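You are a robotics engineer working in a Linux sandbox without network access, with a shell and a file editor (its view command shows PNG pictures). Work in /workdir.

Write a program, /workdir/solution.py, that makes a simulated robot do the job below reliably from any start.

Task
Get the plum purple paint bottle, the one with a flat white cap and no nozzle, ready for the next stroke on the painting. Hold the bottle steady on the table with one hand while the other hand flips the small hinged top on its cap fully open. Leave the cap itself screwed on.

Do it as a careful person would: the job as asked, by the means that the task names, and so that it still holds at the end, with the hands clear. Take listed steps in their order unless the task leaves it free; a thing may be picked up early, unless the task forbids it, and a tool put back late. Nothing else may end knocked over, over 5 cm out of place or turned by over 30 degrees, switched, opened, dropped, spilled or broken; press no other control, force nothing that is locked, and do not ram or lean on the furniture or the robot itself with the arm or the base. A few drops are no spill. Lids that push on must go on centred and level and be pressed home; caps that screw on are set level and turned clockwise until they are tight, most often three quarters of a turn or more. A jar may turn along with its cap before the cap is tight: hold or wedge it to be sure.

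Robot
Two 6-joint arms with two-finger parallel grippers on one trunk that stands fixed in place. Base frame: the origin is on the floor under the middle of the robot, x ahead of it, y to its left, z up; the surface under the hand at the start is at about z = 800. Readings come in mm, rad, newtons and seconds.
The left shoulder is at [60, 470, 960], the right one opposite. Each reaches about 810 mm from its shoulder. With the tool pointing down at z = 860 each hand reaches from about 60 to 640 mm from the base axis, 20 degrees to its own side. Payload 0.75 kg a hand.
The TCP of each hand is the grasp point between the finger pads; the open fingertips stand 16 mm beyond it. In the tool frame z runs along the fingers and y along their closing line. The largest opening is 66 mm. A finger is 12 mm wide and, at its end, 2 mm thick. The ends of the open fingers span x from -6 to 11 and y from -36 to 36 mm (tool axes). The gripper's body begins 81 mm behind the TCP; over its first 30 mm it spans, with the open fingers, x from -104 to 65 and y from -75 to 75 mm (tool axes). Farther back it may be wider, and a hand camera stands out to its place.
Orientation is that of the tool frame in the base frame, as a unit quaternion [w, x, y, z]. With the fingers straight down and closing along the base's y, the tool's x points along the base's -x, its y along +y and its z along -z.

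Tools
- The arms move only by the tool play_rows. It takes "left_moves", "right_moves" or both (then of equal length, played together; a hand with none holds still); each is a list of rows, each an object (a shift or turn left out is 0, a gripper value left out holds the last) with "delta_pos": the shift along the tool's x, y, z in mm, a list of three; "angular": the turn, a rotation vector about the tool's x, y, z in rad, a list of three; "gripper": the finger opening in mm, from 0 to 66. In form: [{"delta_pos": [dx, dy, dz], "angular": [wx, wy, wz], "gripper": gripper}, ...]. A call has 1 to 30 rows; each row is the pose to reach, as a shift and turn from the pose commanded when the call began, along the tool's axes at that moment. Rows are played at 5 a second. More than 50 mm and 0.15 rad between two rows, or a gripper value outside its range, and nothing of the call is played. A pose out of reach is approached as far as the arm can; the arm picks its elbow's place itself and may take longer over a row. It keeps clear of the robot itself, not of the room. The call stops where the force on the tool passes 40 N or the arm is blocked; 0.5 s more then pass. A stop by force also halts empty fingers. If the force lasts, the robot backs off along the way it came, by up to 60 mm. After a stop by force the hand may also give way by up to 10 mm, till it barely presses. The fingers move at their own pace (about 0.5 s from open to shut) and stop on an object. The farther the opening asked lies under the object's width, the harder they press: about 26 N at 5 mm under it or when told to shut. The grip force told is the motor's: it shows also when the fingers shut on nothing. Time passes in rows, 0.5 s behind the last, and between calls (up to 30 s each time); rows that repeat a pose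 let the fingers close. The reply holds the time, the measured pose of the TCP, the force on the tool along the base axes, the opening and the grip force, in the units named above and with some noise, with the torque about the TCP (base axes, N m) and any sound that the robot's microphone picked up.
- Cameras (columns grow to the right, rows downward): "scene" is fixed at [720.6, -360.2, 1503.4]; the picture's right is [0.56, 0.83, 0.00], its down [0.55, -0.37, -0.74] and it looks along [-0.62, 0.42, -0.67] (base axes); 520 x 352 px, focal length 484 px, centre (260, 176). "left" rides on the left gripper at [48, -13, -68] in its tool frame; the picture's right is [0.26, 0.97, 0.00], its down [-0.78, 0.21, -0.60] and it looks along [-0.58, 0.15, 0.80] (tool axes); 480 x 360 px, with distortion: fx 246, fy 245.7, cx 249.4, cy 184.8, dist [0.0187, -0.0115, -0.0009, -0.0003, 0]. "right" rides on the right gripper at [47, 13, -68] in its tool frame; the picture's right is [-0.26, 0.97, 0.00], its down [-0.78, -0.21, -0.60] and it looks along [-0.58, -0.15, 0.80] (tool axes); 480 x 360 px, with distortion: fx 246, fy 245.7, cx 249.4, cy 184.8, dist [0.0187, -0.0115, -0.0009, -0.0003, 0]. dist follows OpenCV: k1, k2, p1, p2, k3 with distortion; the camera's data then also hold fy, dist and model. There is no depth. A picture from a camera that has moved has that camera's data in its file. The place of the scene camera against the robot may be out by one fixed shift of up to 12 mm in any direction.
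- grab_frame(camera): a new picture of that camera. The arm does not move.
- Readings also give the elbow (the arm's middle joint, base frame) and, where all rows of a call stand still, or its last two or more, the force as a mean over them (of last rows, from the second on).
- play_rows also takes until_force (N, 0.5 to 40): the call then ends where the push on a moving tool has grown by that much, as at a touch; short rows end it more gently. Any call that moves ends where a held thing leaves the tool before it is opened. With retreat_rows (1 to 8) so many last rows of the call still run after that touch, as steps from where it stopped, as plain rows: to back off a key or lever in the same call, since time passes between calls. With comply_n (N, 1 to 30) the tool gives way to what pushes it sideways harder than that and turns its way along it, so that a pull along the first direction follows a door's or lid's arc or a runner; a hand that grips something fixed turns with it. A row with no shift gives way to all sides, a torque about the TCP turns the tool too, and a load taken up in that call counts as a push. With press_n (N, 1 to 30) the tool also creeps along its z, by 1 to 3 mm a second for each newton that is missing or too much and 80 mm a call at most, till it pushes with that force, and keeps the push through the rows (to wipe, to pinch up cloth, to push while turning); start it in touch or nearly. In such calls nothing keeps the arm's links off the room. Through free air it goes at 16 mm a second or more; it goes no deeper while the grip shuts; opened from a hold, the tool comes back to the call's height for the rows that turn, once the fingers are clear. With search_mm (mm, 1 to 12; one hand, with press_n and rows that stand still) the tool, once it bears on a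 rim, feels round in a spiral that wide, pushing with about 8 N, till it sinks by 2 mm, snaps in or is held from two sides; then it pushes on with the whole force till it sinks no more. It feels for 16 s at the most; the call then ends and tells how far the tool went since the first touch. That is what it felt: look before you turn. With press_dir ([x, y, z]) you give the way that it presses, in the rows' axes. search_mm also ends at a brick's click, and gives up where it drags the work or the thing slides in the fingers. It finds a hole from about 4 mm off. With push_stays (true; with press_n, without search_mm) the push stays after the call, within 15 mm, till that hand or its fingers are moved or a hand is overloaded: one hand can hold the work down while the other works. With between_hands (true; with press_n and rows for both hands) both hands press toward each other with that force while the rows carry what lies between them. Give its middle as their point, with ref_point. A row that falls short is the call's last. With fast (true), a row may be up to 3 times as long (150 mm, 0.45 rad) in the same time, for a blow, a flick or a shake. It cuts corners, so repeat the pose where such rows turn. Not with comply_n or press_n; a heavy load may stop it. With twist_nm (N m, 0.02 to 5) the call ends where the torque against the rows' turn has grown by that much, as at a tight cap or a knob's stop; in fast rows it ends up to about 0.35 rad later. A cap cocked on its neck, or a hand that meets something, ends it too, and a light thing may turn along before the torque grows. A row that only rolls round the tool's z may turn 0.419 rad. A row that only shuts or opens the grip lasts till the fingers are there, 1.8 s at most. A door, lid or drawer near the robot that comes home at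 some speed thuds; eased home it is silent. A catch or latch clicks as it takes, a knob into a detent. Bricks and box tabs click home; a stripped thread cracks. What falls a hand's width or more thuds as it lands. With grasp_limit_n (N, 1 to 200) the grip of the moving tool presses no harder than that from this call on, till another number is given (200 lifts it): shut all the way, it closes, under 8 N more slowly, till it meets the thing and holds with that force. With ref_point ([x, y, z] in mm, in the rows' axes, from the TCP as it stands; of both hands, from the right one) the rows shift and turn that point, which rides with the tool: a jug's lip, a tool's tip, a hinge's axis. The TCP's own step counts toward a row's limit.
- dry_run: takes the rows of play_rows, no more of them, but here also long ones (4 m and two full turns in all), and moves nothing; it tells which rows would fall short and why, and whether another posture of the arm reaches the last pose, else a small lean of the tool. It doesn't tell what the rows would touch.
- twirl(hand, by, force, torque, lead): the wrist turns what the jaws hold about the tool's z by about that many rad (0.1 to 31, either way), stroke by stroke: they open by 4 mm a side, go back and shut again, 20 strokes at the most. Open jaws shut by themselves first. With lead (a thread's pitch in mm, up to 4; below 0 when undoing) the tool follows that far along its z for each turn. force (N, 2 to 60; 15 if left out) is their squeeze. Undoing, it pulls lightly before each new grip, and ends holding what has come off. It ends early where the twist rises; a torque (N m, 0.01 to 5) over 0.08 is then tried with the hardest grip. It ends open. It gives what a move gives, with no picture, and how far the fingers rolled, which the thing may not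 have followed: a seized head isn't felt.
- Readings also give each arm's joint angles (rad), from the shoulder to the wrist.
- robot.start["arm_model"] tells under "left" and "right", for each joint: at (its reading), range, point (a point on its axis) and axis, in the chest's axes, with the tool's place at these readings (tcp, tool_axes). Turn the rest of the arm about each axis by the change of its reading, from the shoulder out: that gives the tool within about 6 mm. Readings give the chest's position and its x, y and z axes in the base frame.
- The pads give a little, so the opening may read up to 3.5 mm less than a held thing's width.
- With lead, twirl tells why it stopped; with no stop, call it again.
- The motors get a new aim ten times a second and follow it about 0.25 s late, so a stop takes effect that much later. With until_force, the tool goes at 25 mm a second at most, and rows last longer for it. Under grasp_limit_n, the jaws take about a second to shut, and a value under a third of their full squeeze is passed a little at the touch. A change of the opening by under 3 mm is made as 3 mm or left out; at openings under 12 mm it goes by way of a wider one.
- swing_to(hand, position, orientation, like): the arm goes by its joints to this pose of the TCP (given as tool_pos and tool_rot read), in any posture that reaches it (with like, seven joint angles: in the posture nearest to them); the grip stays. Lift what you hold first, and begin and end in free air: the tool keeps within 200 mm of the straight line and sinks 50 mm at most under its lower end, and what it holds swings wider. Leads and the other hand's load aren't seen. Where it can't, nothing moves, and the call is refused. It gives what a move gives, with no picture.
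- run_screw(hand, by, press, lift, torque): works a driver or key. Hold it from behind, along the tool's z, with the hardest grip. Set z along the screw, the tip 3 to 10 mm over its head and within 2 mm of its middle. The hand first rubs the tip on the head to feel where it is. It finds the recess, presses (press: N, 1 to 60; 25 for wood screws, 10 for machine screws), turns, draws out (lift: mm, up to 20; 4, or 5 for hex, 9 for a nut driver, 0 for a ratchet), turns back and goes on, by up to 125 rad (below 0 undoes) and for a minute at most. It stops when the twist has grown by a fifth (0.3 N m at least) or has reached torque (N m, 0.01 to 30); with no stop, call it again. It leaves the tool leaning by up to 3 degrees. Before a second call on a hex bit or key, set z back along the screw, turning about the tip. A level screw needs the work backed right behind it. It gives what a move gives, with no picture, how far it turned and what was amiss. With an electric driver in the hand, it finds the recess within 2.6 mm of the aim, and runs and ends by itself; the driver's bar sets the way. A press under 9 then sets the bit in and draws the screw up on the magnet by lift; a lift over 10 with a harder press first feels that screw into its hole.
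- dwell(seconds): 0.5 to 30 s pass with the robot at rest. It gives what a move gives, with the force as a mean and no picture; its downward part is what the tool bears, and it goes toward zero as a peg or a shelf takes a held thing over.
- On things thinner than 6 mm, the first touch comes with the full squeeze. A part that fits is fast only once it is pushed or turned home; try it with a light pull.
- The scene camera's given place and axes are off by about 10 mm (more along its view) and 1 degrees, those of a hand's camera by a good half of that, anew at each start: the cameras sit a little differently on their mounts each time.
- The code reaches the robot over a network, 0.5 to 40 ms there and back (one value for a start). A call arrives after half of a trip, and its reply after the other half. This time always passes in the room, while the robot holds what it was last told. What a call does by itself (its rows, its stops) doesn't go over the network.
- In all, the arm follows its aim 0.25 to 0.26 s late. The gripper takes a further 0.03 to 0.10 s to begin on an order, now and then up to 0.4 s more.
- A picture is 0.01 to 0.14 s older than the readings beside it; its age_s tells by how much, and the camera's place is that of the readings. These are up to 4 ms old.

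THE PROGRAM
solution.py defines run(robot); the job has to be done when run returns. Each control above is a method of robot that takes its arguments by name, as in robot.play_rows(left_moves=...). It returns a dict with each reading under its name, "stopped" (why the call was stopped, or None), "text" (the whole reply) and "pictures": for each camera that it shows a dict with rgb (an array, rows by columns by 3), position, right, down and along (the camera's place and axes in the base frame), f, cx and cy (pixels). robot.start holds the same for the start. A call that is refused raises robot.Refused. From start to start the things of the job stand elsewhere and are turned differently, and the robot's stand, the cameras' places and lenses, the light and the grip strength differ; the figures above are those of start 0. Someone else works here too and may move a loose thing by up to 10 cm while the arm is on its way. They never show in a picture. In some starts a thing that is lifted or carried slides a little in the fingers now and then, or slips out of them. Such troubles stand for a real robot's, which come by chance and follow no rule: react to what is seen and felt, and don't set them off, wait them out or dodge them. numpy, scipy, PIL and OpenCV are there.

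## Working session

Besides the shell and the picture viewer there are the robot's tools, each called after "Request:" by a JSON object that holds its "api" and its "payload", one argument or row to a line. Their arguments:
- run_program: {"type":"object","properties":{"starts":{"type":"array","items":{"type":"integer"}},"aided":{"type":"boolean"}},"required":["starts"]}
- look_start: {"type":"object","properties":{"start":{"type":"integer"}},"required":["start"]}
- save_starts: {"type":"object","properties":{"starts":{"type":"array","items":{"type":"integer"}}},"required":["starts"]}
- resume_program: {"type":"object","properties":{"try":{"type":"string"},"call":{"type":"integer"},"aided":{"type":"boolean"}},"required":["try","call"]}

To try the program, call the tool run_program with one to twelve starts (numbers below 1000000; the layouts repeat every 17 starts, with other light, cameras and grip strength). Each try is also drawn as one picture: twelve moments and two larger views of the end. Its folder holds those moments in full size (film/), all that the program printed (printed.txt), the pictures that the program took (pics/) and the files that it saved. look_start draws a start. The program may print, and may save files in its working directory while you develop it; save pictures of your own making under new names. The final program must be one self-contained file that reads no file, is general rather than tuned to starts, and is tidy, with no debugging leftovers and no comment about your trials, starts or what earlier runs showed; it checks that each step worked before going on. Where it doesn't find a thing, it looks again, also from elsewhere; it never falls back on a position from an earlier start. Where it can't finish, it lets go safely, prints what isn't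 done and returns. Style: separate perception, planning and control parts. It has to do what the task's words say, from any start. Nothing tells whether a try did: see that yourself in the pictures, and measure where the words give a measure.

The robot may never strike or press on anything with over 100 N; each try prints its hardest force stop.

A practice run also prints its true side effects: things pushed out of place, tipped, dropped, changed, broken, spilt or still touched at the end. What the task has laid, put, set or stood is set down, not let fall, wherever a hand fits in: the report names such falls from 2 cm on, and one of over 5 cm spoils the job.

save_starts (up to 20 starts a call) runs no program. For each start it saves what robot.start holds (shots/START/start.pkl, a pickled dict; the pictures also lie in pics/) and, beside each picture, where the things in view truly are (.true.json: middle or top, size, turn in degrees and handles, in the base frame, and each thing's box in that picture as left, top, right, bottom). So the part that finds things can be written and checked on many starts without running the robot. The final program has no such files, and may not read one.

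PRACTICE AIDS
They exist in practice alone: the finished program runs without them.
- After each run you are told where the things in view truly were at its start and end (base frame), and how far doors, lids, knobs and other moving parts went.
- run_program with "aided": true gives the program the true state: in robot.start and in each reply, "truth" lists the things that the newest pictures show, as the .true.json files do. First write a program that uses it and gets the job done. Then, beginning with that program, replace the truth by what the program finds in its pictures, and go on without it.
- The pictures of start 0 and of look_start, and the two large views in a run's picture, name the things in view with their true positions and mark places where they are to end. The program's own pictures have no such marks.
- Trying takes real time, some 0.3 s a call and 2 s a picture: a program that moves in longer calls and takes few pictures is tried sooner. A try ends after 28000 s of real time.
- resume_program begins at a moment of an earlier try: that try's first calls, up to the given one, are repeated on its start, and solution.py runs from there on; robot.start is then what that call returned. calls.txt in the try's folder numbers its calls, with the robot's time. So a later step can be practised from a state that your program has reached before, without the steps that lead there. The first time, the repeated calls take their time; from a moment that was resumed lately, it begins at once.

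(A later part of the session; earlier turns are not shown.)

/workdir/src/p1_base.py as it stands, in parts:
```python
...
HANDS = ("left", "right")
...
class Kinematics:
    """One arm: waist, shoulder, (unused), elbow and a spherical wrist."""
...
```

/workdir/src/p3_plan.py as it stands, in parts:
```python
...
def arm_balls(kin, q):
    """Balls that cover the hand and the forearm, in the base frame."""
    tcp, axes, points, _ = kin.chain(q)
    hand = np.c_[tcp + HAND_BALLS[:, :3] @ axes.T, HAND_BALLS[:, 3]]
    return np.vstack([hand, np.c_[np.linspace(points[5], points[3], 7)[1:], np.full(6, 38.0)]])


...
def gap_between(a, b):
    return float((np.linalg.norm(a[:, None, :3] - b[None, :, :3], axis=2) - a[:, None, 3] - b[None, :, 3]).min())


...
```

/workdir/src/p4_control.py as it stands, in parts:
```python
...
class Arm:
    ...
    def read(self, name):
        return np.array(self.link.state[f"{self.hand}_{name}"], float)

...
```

Request:
{"api": "run_program", "payload": {
  "starts": [5,16,18,26],
  "aided": true
}}

```text
start 5: the program ran to its end; ended at 138 s after 104 calls; force stops 1, the hardest at 40 N; side effects: none; picture: runs/011_start5/film.png
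truly, at the start (base frame, mm): plum paint bottle middle [459.0, 74.0, 880.0], turned -23.0 degrees; plum flip top middle [459.0, 74.0, 967.0], turned to -0.0 degrees (shut 0.0, open 130.0); plum bottle cap middle [459.0, 74.0, 956.0], turned -23.0 degrees; sky blue cup lid middle [631.0, 384.0, 894.0], turned -90.0 degrees
truly, at the end (base frame, mm): plum paint bottle middle [456.0, 72.0, 880.0], turned -24.0 degrees; plum flip top middle [468.0, 97.0, 975.0], turned to 130.0 degrees (shut 0.0, open 130.0); plum bottle cap middle [456.0, 72.0, 956.0], turned -24.0 degrees
truly, parts that move: plum flip top turns from 0 (shut) to 130 (open) degrees: -0 at the start, -0 to 130 on the way, 130 at the end; teal nozzle tip turns from 0 (shut) to 130 (open) degrees: -0 at the start, -0 to -0 on the way, -0 at the end
Setback: the right arm was stopped: stopped (right hand): the force on the tool passed its limit at 40 N (the readings are from after the stop); the commanded pose is now the measured one.
Done: the hinged top stands open at about 128 degrees.

start 16: the program ran to its end; ended at 70 s after 49 calls; force stops 0; side effects: none; picture: runs/011_start16/film.png
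truly, at the start (base frame, mm): plum paint bottle middle [428.0, -26.0, 880.0], turned -19.0 degrees; plum flip top middle [428.0, -26.0, 967.0], turned to -0.0 degrees (shut 0.0, open 130.0); plum bottle cap middle [428.0, -26.0, 956.0], turned -19.0 degrees
truly, at the end (base frame, mm): plum paint bottle middle [434.0, -27.0, 880.0], turned -19.0 degrees; plum flip top middle [443.0, -1.0, 975.0], turned to 130.0 degrees (shut 0.0, open 130.0); plum bottle cap middle [434.0, -27.0, 956.0], turned -19.0 degrees; sky blue cup lid middle [581.0, 384.0, 894.0], turned -90.0 degrees
truly, parts that move: plum flip top turns from 0 (shut) to 130 (open) degrees: -0 at the start, -0 to 130 on the way, 130 at the end
Done: the hinged top stands open at about 131 degrees.

start 18: the program ran to its end; ended at 77 s after 53 calls; force stops 0; side effects: none; picture: runs/011_start18/film.png
truly, at the start (base frame, mm): plum paint bottle middle [529.0, -114.0, 880.0], turned 122.0 degrees; plum flip top middle [529.0, -114.0, 967.0], turned to -0.0 degrees (shut 0.0, open 130.0); plum bottle cap middle [529.0, -114.0, 956.0], turned 122.0 degrees
truly, at the end (base frame, mm): plum paint bottle middle [530.0, -114.0, 880.0], turned 122.0 degrees; plum flip top middle [506.0, -128.0, 975.0], turned to 130.0 degrees (shut 0.0, open 130.0); plum bottle cap middle [530.0, -114.0, 956.0], turned 122.0 degrees; sky blue cup lid middle [631.0, 284.0, 894.0], turned -90.0 degrees
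truly, parts that move: plum flip top turns from 0 (shut) to 130 (open) degrees: -0 at the start, -0 to 130 on the way, 130 at the end
Done: the hinged top stands open at about 131 degrees.

start 26: the program ran to its end; ended at 73 s after 53 calls; force stops 0; side effects: none; picture: runs/011_start26/film.png
truly, at the start (base frame, mm): plum paint bottle middle [561.0, 20.0, 880.0], turned -129.0 degrees; plum flip top middle [561.0, 20.0, 967.0], turned to -0.0 degrees (shut 0.0, open 130.0); plum bottle cap middle [561.0, 20.0, 956.0], turned -129.0 degrees
truly, at the end (base frame, mm): plum paint bottle middle [564.0, 18.0, 880.0], turned -129.0 degrees; plum flip top middle [585.0, 1.0, 975.0], turned to 130.0 degrees (shut 0.0, open 130.0); plum bottle cap middle [564.0, 18.0, 956.0], turned -129.0 degrees
truly, parts that move: plum flip top turns from 0 (shut) to 130 (open) degrees: -0 at the start, -0 to 130 on the way, 130 at the end; teal nozzle tip turns from 0 (shut) to 130 (open) degrees: -0 at the start, -0 to -0 on the way, -0 at the end; mint flip top turns from 0 (shut) to 130 (open) degrees: -0 at the start, -0 to -0 on the way, -0 at the end
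Done: the hinged top stands open at about 127 degrees.
```

```bash
cd /workdir && grep -v "^[0-9]* from_above" runs/011_start5/notes.txt | cut -c1-190 | head -120
```

```text
0 calibrate 0.98 [0.9 1.3 3.8] 1.7s
0 calibrate 1.00 [-7.1 -3.9 -2.2] 1.7s
0 == Job locate t 0.00
1 swing r [ 250.6 -240.4 1124.4] err [-1.  -1.2  4.4] F (7.10 10.20 8.70) gap 65.90 0.00 lag [ -1 -28   0   5  -2  -7  -4] 0.0s
2 swing l [ 250.5  240.9 1124.4] err [-1.2  1.9  4.4] F (8.40 -8.40 8.70) gap 65.90 0.00 lag [  1 -25   0   3   1  -6  -7] 0.0s
3    TRUE lid -0.00 ((459.00 74.00 880.00) -113.00 0) ((459.00 74.00 956.00) -113.00)
3 fit_bottle B([461.   81.1 966.2] ax[-2.1 -0.3] tab None lid 0 c0.50 b0.98 l0.54) 0.5s
3 fit_bottle B([507.7  28.3 955.3] ax[-1.7  0.7] tab None lid 0 c0.35 b0.17 l0.29) 0.6s
4    TRUE lid -0.00 ((459.00 74.00 880.00) -113.00 0) ((459.00 74.00 956.00) -113.00)
4 fit_bottle B([474.2  78.  965.4] ax[-0.7 -1.6] tab None lid 0 c0.71 b0.78 l0.74) 0.5s
4 fit_bottle B([476.5  76.2 963.2] ax[-0.3 -1.9] tab None lid 0 c0.55 b0.89 l0.38) 0.5s
4 fit_bottle B([497.6  59.8 915.6] ax[-3.7  1.3] tab None lid 0 c0.23 b0.77 l0.27) 0.6s
5    TRUE lid -0.00 ((459.00 74.00 880.00) -113.00 0) ((459.00 74.00 956.00) -113.00)
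5 fit_bottle B([473.9  68.9 963.8] ax[ 1.4 -0.8] tab None lid 0 c0.86 b0.89 l0.95) 0.5s
5 fit_bottle B([476.   72.  961.7] ax[ 1.7 -0.2] tab None lid 0 c0.86 b0.96 l0.95) 0.5s
5 fit_bottle B([480.1  76.4 924.2] ax[-4.3 -9.2] tab None lid 0 c0.21 b0.88 l0.17) 0.5s
5 search [474.2  78.  970. ] 4.5s
5 == Job survey t 6.60
6 swing l [ 481.6   71.4 1034. ] err [-0.3  0.5 -2.8] F (-12.40 9.80 -2.70) gap 65.90 0.10 lag [ -2  -5   0 -15  -2  -7   7] 0.0s
7    TRUE lid -0.00 ((459.00 74.00 880.00) -113.00 0) ((459.00 74.00 956.00) -113.00)
7 fit_bottle B([457.8  71.6 969.3] ax[ 0.1 -0.3] tab None lid 0 c0.92 b0.98 l0.87) 0.6s
7 find_tab (-112.00 0.15) 0.0s
8 follow l [ 465.    69.6 1031.9] err [ 0.9  1.1 -2.1] F (15.20 -13.40 3.70) gap 65.90 0.00 lag [  7 -41   0   1 -13  -6  12] 0.0s
9    TRUE lid -0.00 ((459.00 74.00 880.00) -113.00 0) ((459.00 74.00 956.00) -113.00)
9 fit_bottle B([457.4  72.1 968.9] ax[-0.5 -0.3] tab None lid 0 c0.89 b1.00 l0.89) 0.3s
9 find_tab (-112.00 0.36) 0.0s
9 plan_job (right 73.77 -35.04) 0.1s
9 == Job hold t 15.60
10 swing l [ 317.   170.2 1025.4] err [-1.1  0.5  5.4] F (6.40 -9.60 -2.60) gap 65.90 0.00 lag [  5 -20   0   1   6 -15  -3] 0.0s
10 == Job watch t 19.50
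11 swing r [ 469.4   88.7 1033.9] err [-0.2  0.  -4.8] F (-16.80 -23.60 -5.10) gap 65.90 0.10 lag [  2  -8   0 -12   0  -9   3] 0.0s
12    TRUE lid -0.00 ((459.00 74.00 880.00) -113.00 0) ((459.00 74.00 956.00) -113.00)
12 fit_bottle B([456.6  71.9 967.2] ax[ 2.8 -1.6] tab None lid 0 c0.89 b1.00 l0.88) 0.7s
12 find_tab (-116.00 0.35) 0.0s
12 == Holder come_near t 
13 follow l [351.1 146.4 895.6] err [ 0.2 -0.4  0.6] F (-4.60 6.90 7.30) gap 65.90 0.00 lag [ -3   0   0 -11  -6  -7   2] 0.0s
15 gauge_friction [16.2  7.7] [-13.4  -6. ] 0.0s
16    TRUE lid -0.00 ((459.00 74.00 880.00) -113.00 0) ((459.00 74.00 956.00) -113.00)
16 fit_bottle B([456.   62.1 976.6] ax[-1.2  3.2] tab -112 lid 0 c0.98 b0.72 l0.97) 0.6s
17 follow l [403.8  97.2 900.2] err [-0.5  1.9 -1.5] F (-6.50 7.90 4.70) gap 65.90 0.10 lag [  2   5   0 -21   7  -3  -4] 0.0s
18    TRUE lid -0.00 ((459.00 74.00 880.00) -113.00 0) ((459.00 74.00 956.00) -113.00)
18 fit_bottle B([454.2  65.6 973.5] ax[0.4 1.1] tab -112 lid 0 c0.99 b0.73 l0.98) 0.6s
18 == Holder take_hold t 
19 follow l [429.2  80.1 896.8] err [ 0.1 -1.2 -1.7] F (-7.60 9.30 3.50) gap 65.90 0.10 lag [ -3  -4   0 -15   2   7  -7] 0.0s
20    TRUE lid -0.00 ((459.00 74.00 880.00) -113.00 0) ((459.00 74.00 956.00) -113.00)
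20 fit_bottle B([454.5  66.3 973. ] ax[0.5 1.2] tab -112 lid 0 c0.96 b0.85 l0.96) 0.5s
21 follow l [454.1  65.8 896.8] err [ 0.3  1.1 -1.7] F (-8.90 9.10 5.30) gap 65.90 0.00 lag [ -2  -5   0 -17  -4   6  -1] 0.0s
22 follow l [455.2  63.2 898.3] err [ 1.4 -1.5 -0.2] F (-2.80 2.40 -8.10) gap 65.90 0.00 lag [  0 -39   0  -7  -4  -7   4] 0.0s
23    TRUE lid -0.00 ((459.00 74.00 880.00) -113.00 0) ((459.00 74.00 956.00) -113.00)
23 fit_bottle B([454.9  66.7 973.6] ax[0.5 1. ] tab -112 lid 0 c0.36 b0.93 l0.36) 0.5s
24 follow l [454.2  65.3 898.7] err [ 0.  -0.1  0.2] F (9.30 -10.40 -8.70) gap 65.90 0.00 lag [  0 -43   0   7  -1 -11   2] 0.0s
25    TRUE lid -0.00 ((459.00 74.00 880.00) -113.00 0) ((459.00 74.00 956.00) -113.00)
25 fit_bottle B([454.8  67.  973.4] ax[0.5 1.1] tab -112 lid 0 c0.52 b0.93 l0.52) 0.5s
26 grip l [453.7  66.4 898.7] err None F (7.50 -8.00 -4.00) gap 53.10 18.00 lag [ -1 -39   0   3  -6 -12   4] 0.0s
27 == Job flip t 37.70
27 == Job watch t 37.70
28 swing r [ 434.    41.3 1029.9] err [ 0.7  1.4 -6.9] F (15.20 20.60 4.00) gap 65.90 0.00 lag [ -1 -51   0   3   2   3  -1] 0.0s
29    TRUE lid -0.00 ((458.00 74.00 880.00) -113.00 0) ((458.00 74.00 957.00) -113.00)
29 fit_bottle B([456.   68.3 967.1] ax[ 0.6 -3.3] tab None lid 0 c0.99 b0.79 l1.00) 0.9s
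30 follow r [ 468.7   75.  1027.7] err [-0.9  2.5 -3.6] F (-19.50 -23.70 -8.80) gap 65.90 0.10 lag [ -6 -24   0  20   4 -20  -8] 0.0s
31    TRUE lid -0.00 ((458.00 74.00 880.00) -113.00 0) ((458.00 74.00 957.00) -113.00)
31 fit_bottle B([456.2  71.9 968.1] ax[ 2.6 -1.5] tab None lid 0 c0.77 b0.92 l0.77) 0.4s
31 find_tab (-116.00 0.62) 0.0s
31 plan_job (right 73.84 -35.04) 0.0s
32 STOPPED stopped (right hand): the force on the tool passed its limit at 40 N (the readings are from after the stop); the commanded pose is now the measured one
32 == Job clear_away t 42.20
32 == Holder leave t 
33 grip l [453.4  66.7 898.7] err None F (-0.90 1.30 0.60) gap 65.90 0.00 lag [  0 -16   0   3  -4   2  -4] 0.0s
34 follow l [397.8 106.8 903.8] err [1.  0.4 5.1] F (8.20 -9.30 -9.30) gap 65.90 0.00 lag [  8 -38   0   3  15   7 -10] 0.0s
35 follow l [ 322.7  159.1 1029.1] err [-0.9  0.3  4.1] F (-0.30 -0.20 -9.20) gap 65.90 0.00 lag [  9 -27   0 -14  23   9 -28] 0.0s
36 swing l [ 250.9  240.9 1124. ] err [-0.8  1.9  4. ] F (0.10 -1.60 -7.90) gap 65.90 0.10 lag [ -1 -22   0 -15  -1   7   6] 0.0s
37 swing r [ 250.3 -241.8 1123.8] err [-1.3 -2.6  3.8] F (7.80 10.20 7.30) gap 65.90 0.00 lag [ -1 -23   0  -1   0   4  -7] 0.0s
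37 == Job locate t 53.40
38    TRUE lid -0.00 ((458.00 74.00 880.00) -113.00 0) ((458.00 74.00 956.00) -113.00)
38 fit_bottle B([460.8  80.7 966.9] ax[-2.  -0.3] tab None lid 0 c0.51 b0.98 l0.55) 0.5s
38 fit_bottle B([535.9  21.9 981.5] ax[ 2.2 -1.4] tab None lid 0 c0.41 b0.16 l0.24) 0.6s
39    TRUE lid -0.00 ((458.00 74.00 880.00) -113.00 0) ((458.00 74.00 956.00) -113.00)
39 fit_bottle B([474.2  77.2 964.4] ax[-0.5 -1.6] tab None lid 0 c0.63 b0.87 l0.56) 0.5s
39 fit_bottle B([475.8  75.8 962.9] ax[-0.2 -1.9] tab None lid 0 c0.52 b0.88 l0.32) 0.5s
39 fit_bottle B([494.3  61.3 917.3] ax[-4.   1.6] tab None lid 0 c0.23 b0.75 l0.28) 0.6s
40    TRUE lid -0.00 ((458.00 74.00 880.00) -113.00 0) ((458.00 74.00 956.00) -113.00)
40 fit_bottle B([472.8  68.8 963.7] ax[ 1.4 -0.8] tab None lid 0 c0.84 b0.88 l0.94) 0.5s
40 fit_bottle B([474.   70.6 962.5] ax[ 1.5 -0.4] tab None lid 0 c0.84 b0.91 l0.94) 0.5s
40 fit_bottle B([457.5  71.1 933.5] ax[-1.5  8.7] tab None lid 0 c0.34 b0.31 l0.28) 0.5s
40 search [474.   77.2 970. ] 4.5s
40 == Job survey t 53.40
41 swing l [ 481.8   70.6 1035.6] err [ 0.1  0.6 -1.2] F (-12.90 11.60 -3.50) gap 65.90 0.00 lag [ -3  -5   0 -14   4  -6   3] 0.0s
42    TRUE lid -0.00 ((458.00 74.00 880.00) -113.00 0) ((458.00 74.00 956.00) -113.00)
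42 fit_bottle B([456.9  71.6 969.3] ax[ 0.1 -0.3] tab None lid 0 c0.94 b0.98 l0.90) 0.6s
42 find_tab (-112.00 0.18) 0.0s
42 plan_job (right 73.78 -35.11) 0.1s
42 == Job hold t 60.90
43 swing l [ 317.   170.1 1023.9] err [-0.7  0.8  3.9] F (8.70 -10.40 -2.50) gap 65.90 0.10 lag [  3 -23   0   2  -1 -10  -6] 0.0s
43 == Job watch t 65.00
44 swing r [ 468.6   87.8 1034.6] err [-0.5 -0.3 -4.1] F (-17.60 -24.70 -6.00) gap 65.90 0.20 lag [  2  -4   0 -18   0  -5   3] 0.0s
45    TRUE lid -0.00 ((458.00 74.00 880.00) -113.00 0) ((458.00 74.00 956.00) -113.00)
45 fit_bottle B([455.5  71.6 966.9] ax[ 2.8 -1.6] tab None lid 0 c0.89 b1.00 l0.88) 0.6s
45 find_tab (-116.00 0.35) 0.0s
45 == Holder come_near t 
46 follow l [351.9 144.7 896.3] err [ 1.4 -1.6  1.3] F (-5.00 7.30 6.80) gap 65.90 0.00 lag [ -2  -2   0  -6  -6 -12   3] 0.0s
48 gauge_friction [15.   6.9] [-20.4   2.5] 0.0s
49    TRUE lid -0.00 ((458.00 74.00 880.00) -113.00 0) ((458.00 74.00 956.00) -113.00)
49 fit_bottle B([455.8  61.6 976.9] ax[-0.6  2.9] tab -112 lid 0 c0.95 b0.70 l0.93) 0.7s
50 follow l [400.2  96.8 903.8] err [-3.2  1.6  1.8] F (-7.70 8.90 4.60) gap 65.90 0.10 lag [ -4   6   0 -18   0   0  -4] 0.0s
51    TRUE lid -0.00 ((458.00 74.00 880.00) -113.00 0) ((458.00 74.00 956.00) -113.00)
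51 fit_bottle B([453.4  65.  973.5] ax[0.6 1.1] tab -112 lid 0 c0.88 b0.75 l0.94) 0.6s
51 == Holder take_hold t 
52 follow l [429.3  80.3 897.7] err [ 1.2 -0.6 -0.8] F (-8.60 8.00 4.50) gap 65.90 0.10 lag [  0   0   0 -11   6  -4  -5] 0.0s
53    TRUE lid -0.00 ((458.00 74.00 880.00) -113.00 0) ((458.00 74.00 956.00) -113.00)
53 fit_bottle B([453.1  66.2 972.7] ax[0.5 1.1] tab -112 lid 0 c0.97 b0.85 l0.97) 0.5s
54 follow l [452.7  66.3 896.2] err [ 0.3  1.5 -2.3] F (-9.00 9.10 4.40) gap 65.90 0.10 lag [ -1  -4   0 -15   4   6 -11] 0.0s
55 follow l [453.7  64.9 896.1] err [ 1.3  0.1 -2.4] F (-2.50 1.80 -8.40) gap 65.90 0.10 lag [ -1 -40   0  -8  -3   1  -2] 0.0s
56    TRUE lid -0.00 ((458.00 74.00 880.00) -113.00 0) ((458.00 74.00 956.00) -113.00)
56 fit_bottle B([454.   66.7 973.5] ax[0.6 1. ] tab -112 lid 0 c0.36 b0.98 l0.36) 0.5s
57 grip l [454.1  64.8 896. ] err None F (-0.70 -0.20 -3.10) gap 52.50 17.90 lag [  1 -38   0  -6  -3  -8   2] 0.0s
58 == Job flip t 82.20
58 == Job watch t 82.20
59 swing r [ 426.5   31.4 1029.5] err [ 1.1  1.2 -6.7] F (16.30 21.90 4.70) gap 65.90 0.00 lag [  0 -47   0  -5   0  16  -4] 0.0s
60    TRUE lid -0.00 ((457.00 73.00 880.00) -113.00 0) ((457.00 73.00 957.00) -113.00)
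60 fit_bottle B([455.6  66.7 967.1] ax[ 0.7 -3. ] tab None lid 0 c0.98 b0.77 l1.00) 0.9s
```

View /workdir/runs/011_start5/film.png

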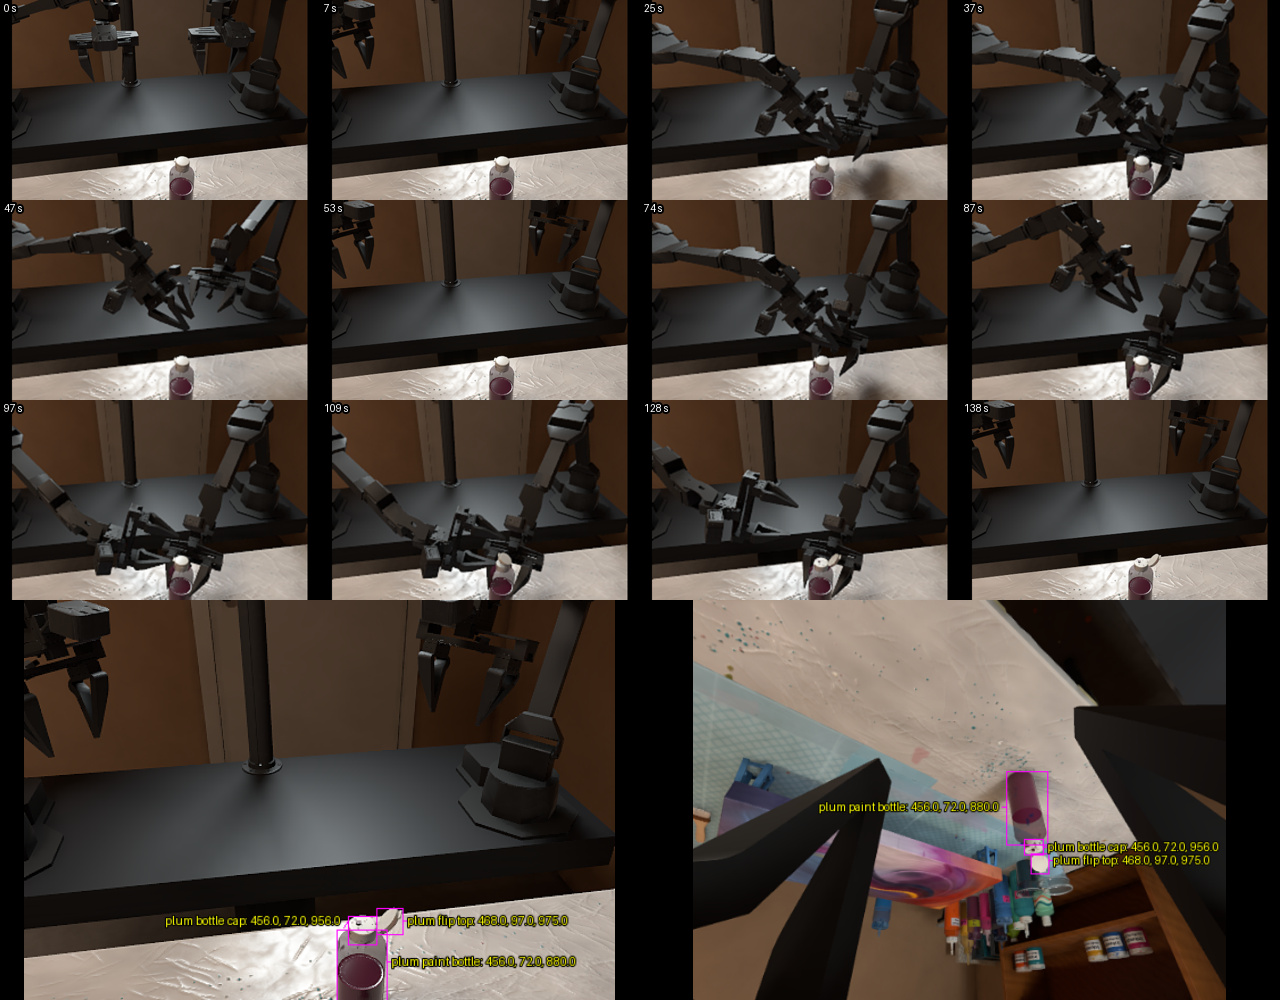

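```bash
cd /workdir && cat > dev/an4.py <<'E'
exec(open('/workdir/dev/load.py').read())
st,log=pickle.load(open(sys.argv[1]+'/log.pkl','rb'))
kins={h:Kinematics(st['arm_model'][h],np.array(st['chest position']),st['chest axes']) for h in HANDS}
np.set_printoptions(precision=2)
for i in map(int,sys.argv[2:]):
    n,a,r=log[i-1];print(i,n,{k:np.round(v,2) for k,v in a.items() if k in('position','like')})
    if 'left_tool_pos' in r:
        print('  ',[(h,r[h+'_tool_pos'],r[h+'_joint angles'],r[h+'_ft_force']) for h in HANDS],r['clock'])
        print('   gap',gap_between(*[arm_balls(kins[h],np.array(r[h+'_joint angles'])) for h in HANDS]))
E
python dev/an4.py runs/011_start5 11 28 30 32 59 61 63 64; sed -n '/^58 == Job watch/,$p' runs/011_start5/notes.txt | grep -v from_above | cut -c1-190
```

```text
11 swing_to {'position': array([ 469.2 ,   91.1 , 1046.61]), 'like': array([0.94, 0.71, 0.  , 0.79, 0.  , 0.75, 2.88])}
   [('left', [316.8, 170.9, 1025.1], [1.084, -0.262, 0.0, 2.519, 0.89, -0.597, -0.663], [6.5, -10.1, -2.4]), ('right', [469.4, 88.7, 1033.9], [0.937, 0.712, 0.0, 0.808, 0.002, 0.759, 2.878], [-16.8, -23.6, -5.1])] 22.3
   gap 93.15112771325944
28 swing_to {'position': array([ 431.13,   36.86, 1060.06]), 'like': array([0.94, 0.46, 0.  , 1.11, 0.  , 0.78, 2.88])}
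   [('left', [453.4, 66.6, 898.8], [0.894, 0.511, 0.0, 2.0, 0.428, -0.714, -0.232], [2.9, -2.2, 3.0]), ('right', [434.0, 41.3, 1029.9], [0.939, 0.511, 0.0, 1.112, 0.0, 0.777, 2.878], [15.2, 20.6, 4.0])] 38.8
   gap 12.506245965356818
30 play_rows {}
   [('left', [453.3, 66.7, 898.8], [0.894, 0.511, 0.0, 2.0, 0.428, -0.716, -0.23], [0.8, -2.5, 2.4]), ('right', [468.7, 75.0, 1027.7], [0.925, 0.764, 0.0, 0.668, 0.012, 0.977, 2.861], [-19.5, -23.7, -8.8])] 40.6
   gap 5.777808405041945
32 swing_to {'position': array([ 453.93,   55.42, 1156.48]), 'like': array([0.92, 0.58, 0.  , 0.66, 0.01, 0.98, 2.86])}
   [('left', [453.4, 66.7, 898.7], [0.894, 0.511, 0.0, 2.0, 0.428, -0.716, -0.229], [-1.6, 0.3, -0.6]), ('right', [464.1, 69.1, 1084.1], [0.923, 0.686, 0.0, 0.66, 0.016, 0.983, 2.861], [0.5, 0.4, 4.5])] 42.2
   gap 47.09466580663573
59 swing_to {'position': array([ 422.96,   26.91, 1058.73]), 'like': array([0.94, 0.5 , 0.  , 0.99, 0.  , 1.01, 2.88])}
   [('left', [453.9, 64.8, 896.0], [0.897, 0.517, 0.0, 1.988, 0.442, -0.698, -0.253], [-0.3, 2.1, 2.4]), ('right', [426.5, 31.4, 1029.5], [0.939, 0.548, 0.0, 0.993, 0.002, 0.993, 2.88], [16.3, 21.9, 4.7])] 83.3
   gap 17.963928002607943
61 play_rows {}
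   [('left', [453.9, 64.7, 896.0], [0.897, 0.517, 0.0, 1.988, 0.442, -0.698, -0.253], [0.5, 1.0, 3.1]), ('right', [460.9, 61.9, 1025.4], [0.922, 0.841, 0.0, 0.478, 0.014, 1.225, 2.864], [-19.0, -23.9, -8.8])] 85.2
   gap 6.188394224997815
63 swing_to {'position': array([ 446.45,   42.89, 1151.21]), 'like': array([0.92, 0.65, 0.  , 0.48, 0.02, 1.22, 2.86])}
   [('left', [453.8, 64.6, 896.0], [0.897, 0.517, 0.0, 1.988, 0.442, -0.698, -0.253], [-1.2, 2.5, 3.0]), ('right', [451.1, 49.1, 1116.0], [0.92, 0.7, 0.0, 0.483, 0.016, 1.227, 2.864], [-1.5, -2.5, -8.5])] 86.6
   gap 76.23007247895902
64 swing_to {'position': array([ 412.92,  -26.06, 1156.26]), 'like': array([ 0.72,  0.13,  0.  ,  1.7 ,  1.82,  0.57, -0.45])}
   [('left', [453.8, 64.6, 896.0], [0.897, 0.517, 0.0, 1.988, 0.442, -0.698, -0.253], [0.1, 1.0, 3.2]), ('right', [416.6, -19.3, 1133.1], [0.719, 0.171, 0.0, 1.696, 1.812, 0.565, -0.44], [14.5, 12.9, -0.5])] 89.8
   gap 118.50879190056389
58 == Job watch t 82.20
59 swing r [ 426.5   31.4 1029.5] err [ 1.1  1.2 -6.7] F (16.30 21.90 4.70) gap 65.90 0.00 lag [  0 -47   0  -5   0  16  -4] 0.0s
60    TRUE lid -0.00 ((457.00 73.00 880.00) -113.00 0) ((457.00 73.00 957.00) -113.00)
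60 fit_bottle B([455.6  66.7 967.1] ax[ 0.7 -3. ] tab None lid 0 c0.98 b0.77 l1.00) 0.9s
61 follow r [ 460.9   61.9 1025.4] err [-1.9 -1.1 -5.3] F (-19.00 -23.90 -8.80) gap 65.90 0.00 lag [ -3  16   0 -62   0  25  -2] 0.0s
62    TRUE lid -0.00 ((457.00 73.00 880.00) -113.00 0) ((457.00 73.00 957.00) -113.00)
62 fit_bottle B([455.7  69.9 968.4] ax[ 2.6 -1.4] tab None lid 0 c0.76 b0.94 l0.82) 0.4s
62 find_tab (-116.00 0.62) 0.0s
62 plan_job (right 73.77 -35.11) 0.0s
63 swing r [ 451.1   49.1 1116. ] err [ 0.6  0.9 -8.2] F (-1.50 -2.50 -8.50) gap 65.90 0.00 lag [  0 -49   0  -7   0  -4  -1] 0.0s
64 swing r [ 416.6  -19.3 1133.1] err [ 0.2  0.9 -2.3] F (14.50 12.90 -0.50) gap 65.90 0.00 lag [ -4 -42   0   3  11   0 -11] 0.0s
65 swing r [ 432.2   -7.4 1050.5] err [ 0.8 -0.3  1.4] F (-0.10 -0.30 4.90) gap 65.90 0.10 lag [ 0  0  0 -3  5  5 -8] 0.0s
65 == Flipper come_near t 
66 follow r [ 429.5   -7.9 1002.9] err [ 0.2 -1.9 -1.3] F (3.20 1.70 6.80) gap 65.90 0.10 lag [ 4  2  0 -3 13 10 -9] 0.0s
68 gauge_friction [18.2  7.2] [-23.4 -12.7] 0.0s
69    TRUE lid -0.00 ((457.00 72.00 880.00) -113.00 0) ((457.00 72.00 957.00) -113.00)
69 fit_bottle B([465.2  68.3 974.3] ax[ 3.5 -2.2] tab -116 lid 0 c0.80 b0.65 l0.95) 0.7s
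69 == Flipper lift_tab t 
70 follow r [446.7  29.6 999.4] err [-1.5  2.2  1.3] F (-13.00 -13.40 1.50) gap 65.90 0.10 lag [  1  -8   0 -18 -12  -8  17] 0.0s
71 follow r [448.4  28.3 995.4] err [ 0.2  0.9 -2.7] F (13.50 12.90 -4.40) gap 65.90 0.00 lag [ -5 -49   0  -1  -3  -1   6] 0.0s
72    TRUE lid -0.00 ((457.00 72.00 880.00) -113.00 0) ((457.00 72.00 957.00) -113.00)
72 fit_bottle B([464.3  68.6 973.7] ax[ 3.4 -2.2] tab -116 lid 0 c0.72 b0.50 l0.85) 0.6s
73 follow r [ 450.4   39.7 1000.8] err [-0.7 -1.5  3.4] F (-12.60 -13.80 1.50) gap 65.90 0.10 lag [ -1  -1   0 -23 -16  -1  18] 0.0s
74 follow r [450.6  41.1 997.7] err [-0.5 -0.1  0.3] F (-12.70 -13.70 1.60) gap 65.90 0.00 lag [ -2   0   0 -25 -21   2  20] 0.0s
75    TRUE lid -0.00 ((457.00 72.00 880.00) -113.00 0) ((457.00 72.00 957.00) -113.00)
75 fit_bottle B([463.1  68.1 973.6] ax[ 3.1 -2.5] tab -116 lid 0 c0.91 b0.42 l1.00) 0.6s
76 follow r [456.   49.9 997.7] err [ 1.1 -0.8  0.4] F (-14.70 -17.80 1.50) gap 65.90 0.10 lag [  1   0   0 -24 -20   2  19] 0.0s
76 push (12.00 -12.00 0.00) nail [ 12.2   1.3 -11.5] 0.0s
77 follow r [ 461.6   56.1 1015.5] err [ 1.7 -0.5 -9.9] F (-11.00 -12.30 -2.70) gap 65.90 0.00 lag [  3 -16   0 -23 -10  -3  15] 0.0s
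77 push (4.00 16.00 0.00) nail [4.5 2.3 6.2] 0.0s
78 follow r [ 455.9   44.5 1013. ] err [ 2.1 -0.8 -4.2] F (15.30 17.10 -5.30) gap 65.90 0.00 lag [ -1 -45   0  -4   4   5  -1] 0.0s
78 == Flipper measure_lid t 
79    TRUE lid 30.80 ((457.00 73.00 880.00) -113.00 0) ((458.00 73.00 957.00) -113.00)
79 fit_lid B([463.3  71.4 972.6] ax[ 4.1 -1.4] tab -113 lid 31 c0.75 b0.63 l0.75) 0.7s
79 == Flipper lift_tab t 
80 follow r [447.1  31.  994.2] err [ 1.   0.6 -2.5] F (13.20 14.90 -5.90) gap 65.90 0.10 lag [ -5 -43   0  -1  12  13  -8] 0.0s
81    TRUE lid 30.80 ((457.00 73.00 880.00) -113.00 0) ((458.00 73.00 957.00) -113.00)
81 fit_bottle B([465.2  69.2 973.3] ax[ 4.3 -1.6] tab -116 lid 31 c0.71 b0.46 l0.84) 0.6s
82 follow r [451.9  39.3 998.6] err [ 0.  -2.4  1.2] F (-10.70 -13.20 1.90) gap 65.90 0.00 lag [  3   0   0 -29 -21  -5  28] 0.0s
83 follow r [453.3  41.7 996.8] err [ 1.4 -0.  -0.6] F (-11.80 -14.10 2.20) gap 65.90 0.10 lag [  5  -4   0 -19   0  -5   6] 0.0s
84    TRUE lid 30.80 ((457.00 73.00 880.00) -113.00 0) ((458.00 73.00 957.00) -113.00)
84 fit_bottle B([464.9  70.2 973.1] ax[ 4.6 -1.3] tab -116 lid 31 c0.66 b0.45 l0.66) 0.7s
85 follow r [456.5  51.7 997.8] err [ 0.2 -0.8  0.5] F (-14.60 -17.90 1.90) gap 65.90 0.20 lag [  6   0   0 -22   7  -1  -7] 0.0s
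85 push (12.00 -12.00 0.00) nail [ 12.9   0.3 -11.5] 0.0s
86 follow r [ 461.4   60.4 1022.7] err [-0.7  1.3 -2.3] F (-12.40 -13.90 0.70) gap 65.90 0.00 lag [  2  -8   0 -21 -12  -2  16] 0.0s
86 push (4.00 16.00 0.00) nail [ 3.1 -1.1 13.6] 0.0s
87 follow r [ 455.9   49.9 1012.8] err [ 0.2  2.3 -4.5] F (15.70 16.30 -4.40) gap 65.90 0.00 lag [ -3 -51   0   0   1   6   0] 0.0s
87 == Flipper measure_lid t 
88    TRUE lid 46.00 ((458.00 74.00 881.00) -114.00 1) ((459.00 75.00 957.00) -114.00)
88 fit_lid B([464.5  71.8 973.9] ax[ 4.4 -1.4] tab -116 lid 46 c0.71 b0.59 l0.77) 0.8s
88 == Flipper swing_lid t 
89 follow r [ 455.5   49.9 1014.9] err [-0.   0.8 -4.7] F (0.10 -0.90 -8.80) gap 65.90 0.00 lag [ -3 -48   0 -18   3   7  -4] 0.0s
90 follow r [ 456.    49.9 1020.2] err [0.5 0.8 0.6] F (16.20 15.70 -4.20) gap 65.90 0.10 lag [ -3 -49   0  -1   2   6   1] 0.0s
91 follow r [ 463.6   65.9 1022.5] err [-0.7 -1.2  3.1] F (-13.10 -16.00 0.80) gap 65.90 0.10 lag [  3  -4   0 -21 -17  -4  23] 0.0s
91 push (-3.00 9.64 0.00) nail [-1.9 -0.2 12.8] 0.0s
92 follow r [ 473.9   86.7 1023.1] err [0.3 0.8 1.6] F (-14.50 -16.20 1.20) gap 65.90 0.00 lag [  3  -7   0  -8  15  -4 -17] 0.0s
92 push (-24.00 12.00 0.00) nail [-24.6  -0.4  13.6] 0.0s
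93    TRUE lid 118.30 ((458.00 73.00 881.00) -114.00 1) ((459.00 74.00 957.00) -114.00)
93 fit_lid B([462.3  72.1 974.2] ax[ 5.3 -1.5] tab -115 lid 119 c0.86 b0.20 l0.91) 0.7s
94 follow r [ 475.1   88.5 1022.1] err [ 0.2 -0.1  0.7] F (-14.10 -17.50 0.50) gap 65.90 0.10 lag [  3  -6   0  -8  30  -3 -30] 0.0s
94 push (-27.00 12.00 0.00) nail [-26.9   0.2  12.7] 0.0s
95    TRUE lid 124.60 ((458.00 73.00 881.00) -114.00 1) ((459.00 74.00 957.00) -114.00)
95 fit_lid B([462.5  72.3 974.1] ax[ 5.4 -1.4] tab -115 lid 125 c0.87 b0.20 l0.94) 0.6s
96 follow r [ 475.8   90.8 1023.9] err [-0.5 -0.5  2.5] F (-14.90 -16.90 1.20) gap 65.90 0.10 lag [  3  -2   0 -15  18  -4 -13] 0.0s
96 push (-30.00 12.00 0.00) nail [-29.6  -0.1  14.5] 0.0s
97 follow r [ 452.6   31.7 1027.2] err [ 0.2  0.6 -2.6] F (14.40 15.00 -3.50) gap 65.90 0.00 lag [ -3 -49   0   4  12   4 -13] 0.0s
97 == Flipper measure_lid t 
98    TRUE lid 130.00 ((458.00 73.00 881.00) -114.00 1) ((459.00 74.00 957.00) -114.00)
98 fit_lid B([463.3  71.6 974.1] ax[ 4.  -1.8] tab -115 lid 128 c0.86 b0.66 l0.84) 0.7s
98 == Job clear_away t 123.30
98 == Flipper leave t 
99 follow r [ 441.2   -2.4 1072. ] err [-1.7 -0.8 -2.9] F (1.20 -1.20 -8.10) gap 65.90 0.10 lag [  1 -41   0 -25 -10  -2  14] 0.0s
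99 == Holder leave t 
100 grip l [453.8  63.6 896.5] err None F (1.40 1.70 3.00) gap 65.90 0.10 lag [  0 -17   0   5  -7  -4   8] 0.0s
101 follow l [393.7 103.5 898.5] err [-1.5 -1.3  2. ] F (7.20 -8.80 -9.40) gap 65.90 0.00 lag [  0 -39   0   3   0  -2   3] 0.0s
102 follow l [ 321.   157.  1028.9] err [0.5 2.  3.9] F (-0.20 -0.60 -9.00) gap 65.90 0.00 lag [  9 -25   0 -13   7  -6  -5] 0.0s
103 swing l [ 250.7  241.5 1123.6] err [-1.   2.5  3.6] F (1.20 -0.30 -7.90) gap 65.90 0.00 lag [  1 -21   0 -15  -3   4   6] 0.0s
104 swing r [ 250.1 -240.8 1123.9] err [-1.5 -1.6  3.9] F (8.80 7.90 4.90) gap 65.90 0.00 lag [  4 -26   0   2  -5   3   3] 0.0s
```

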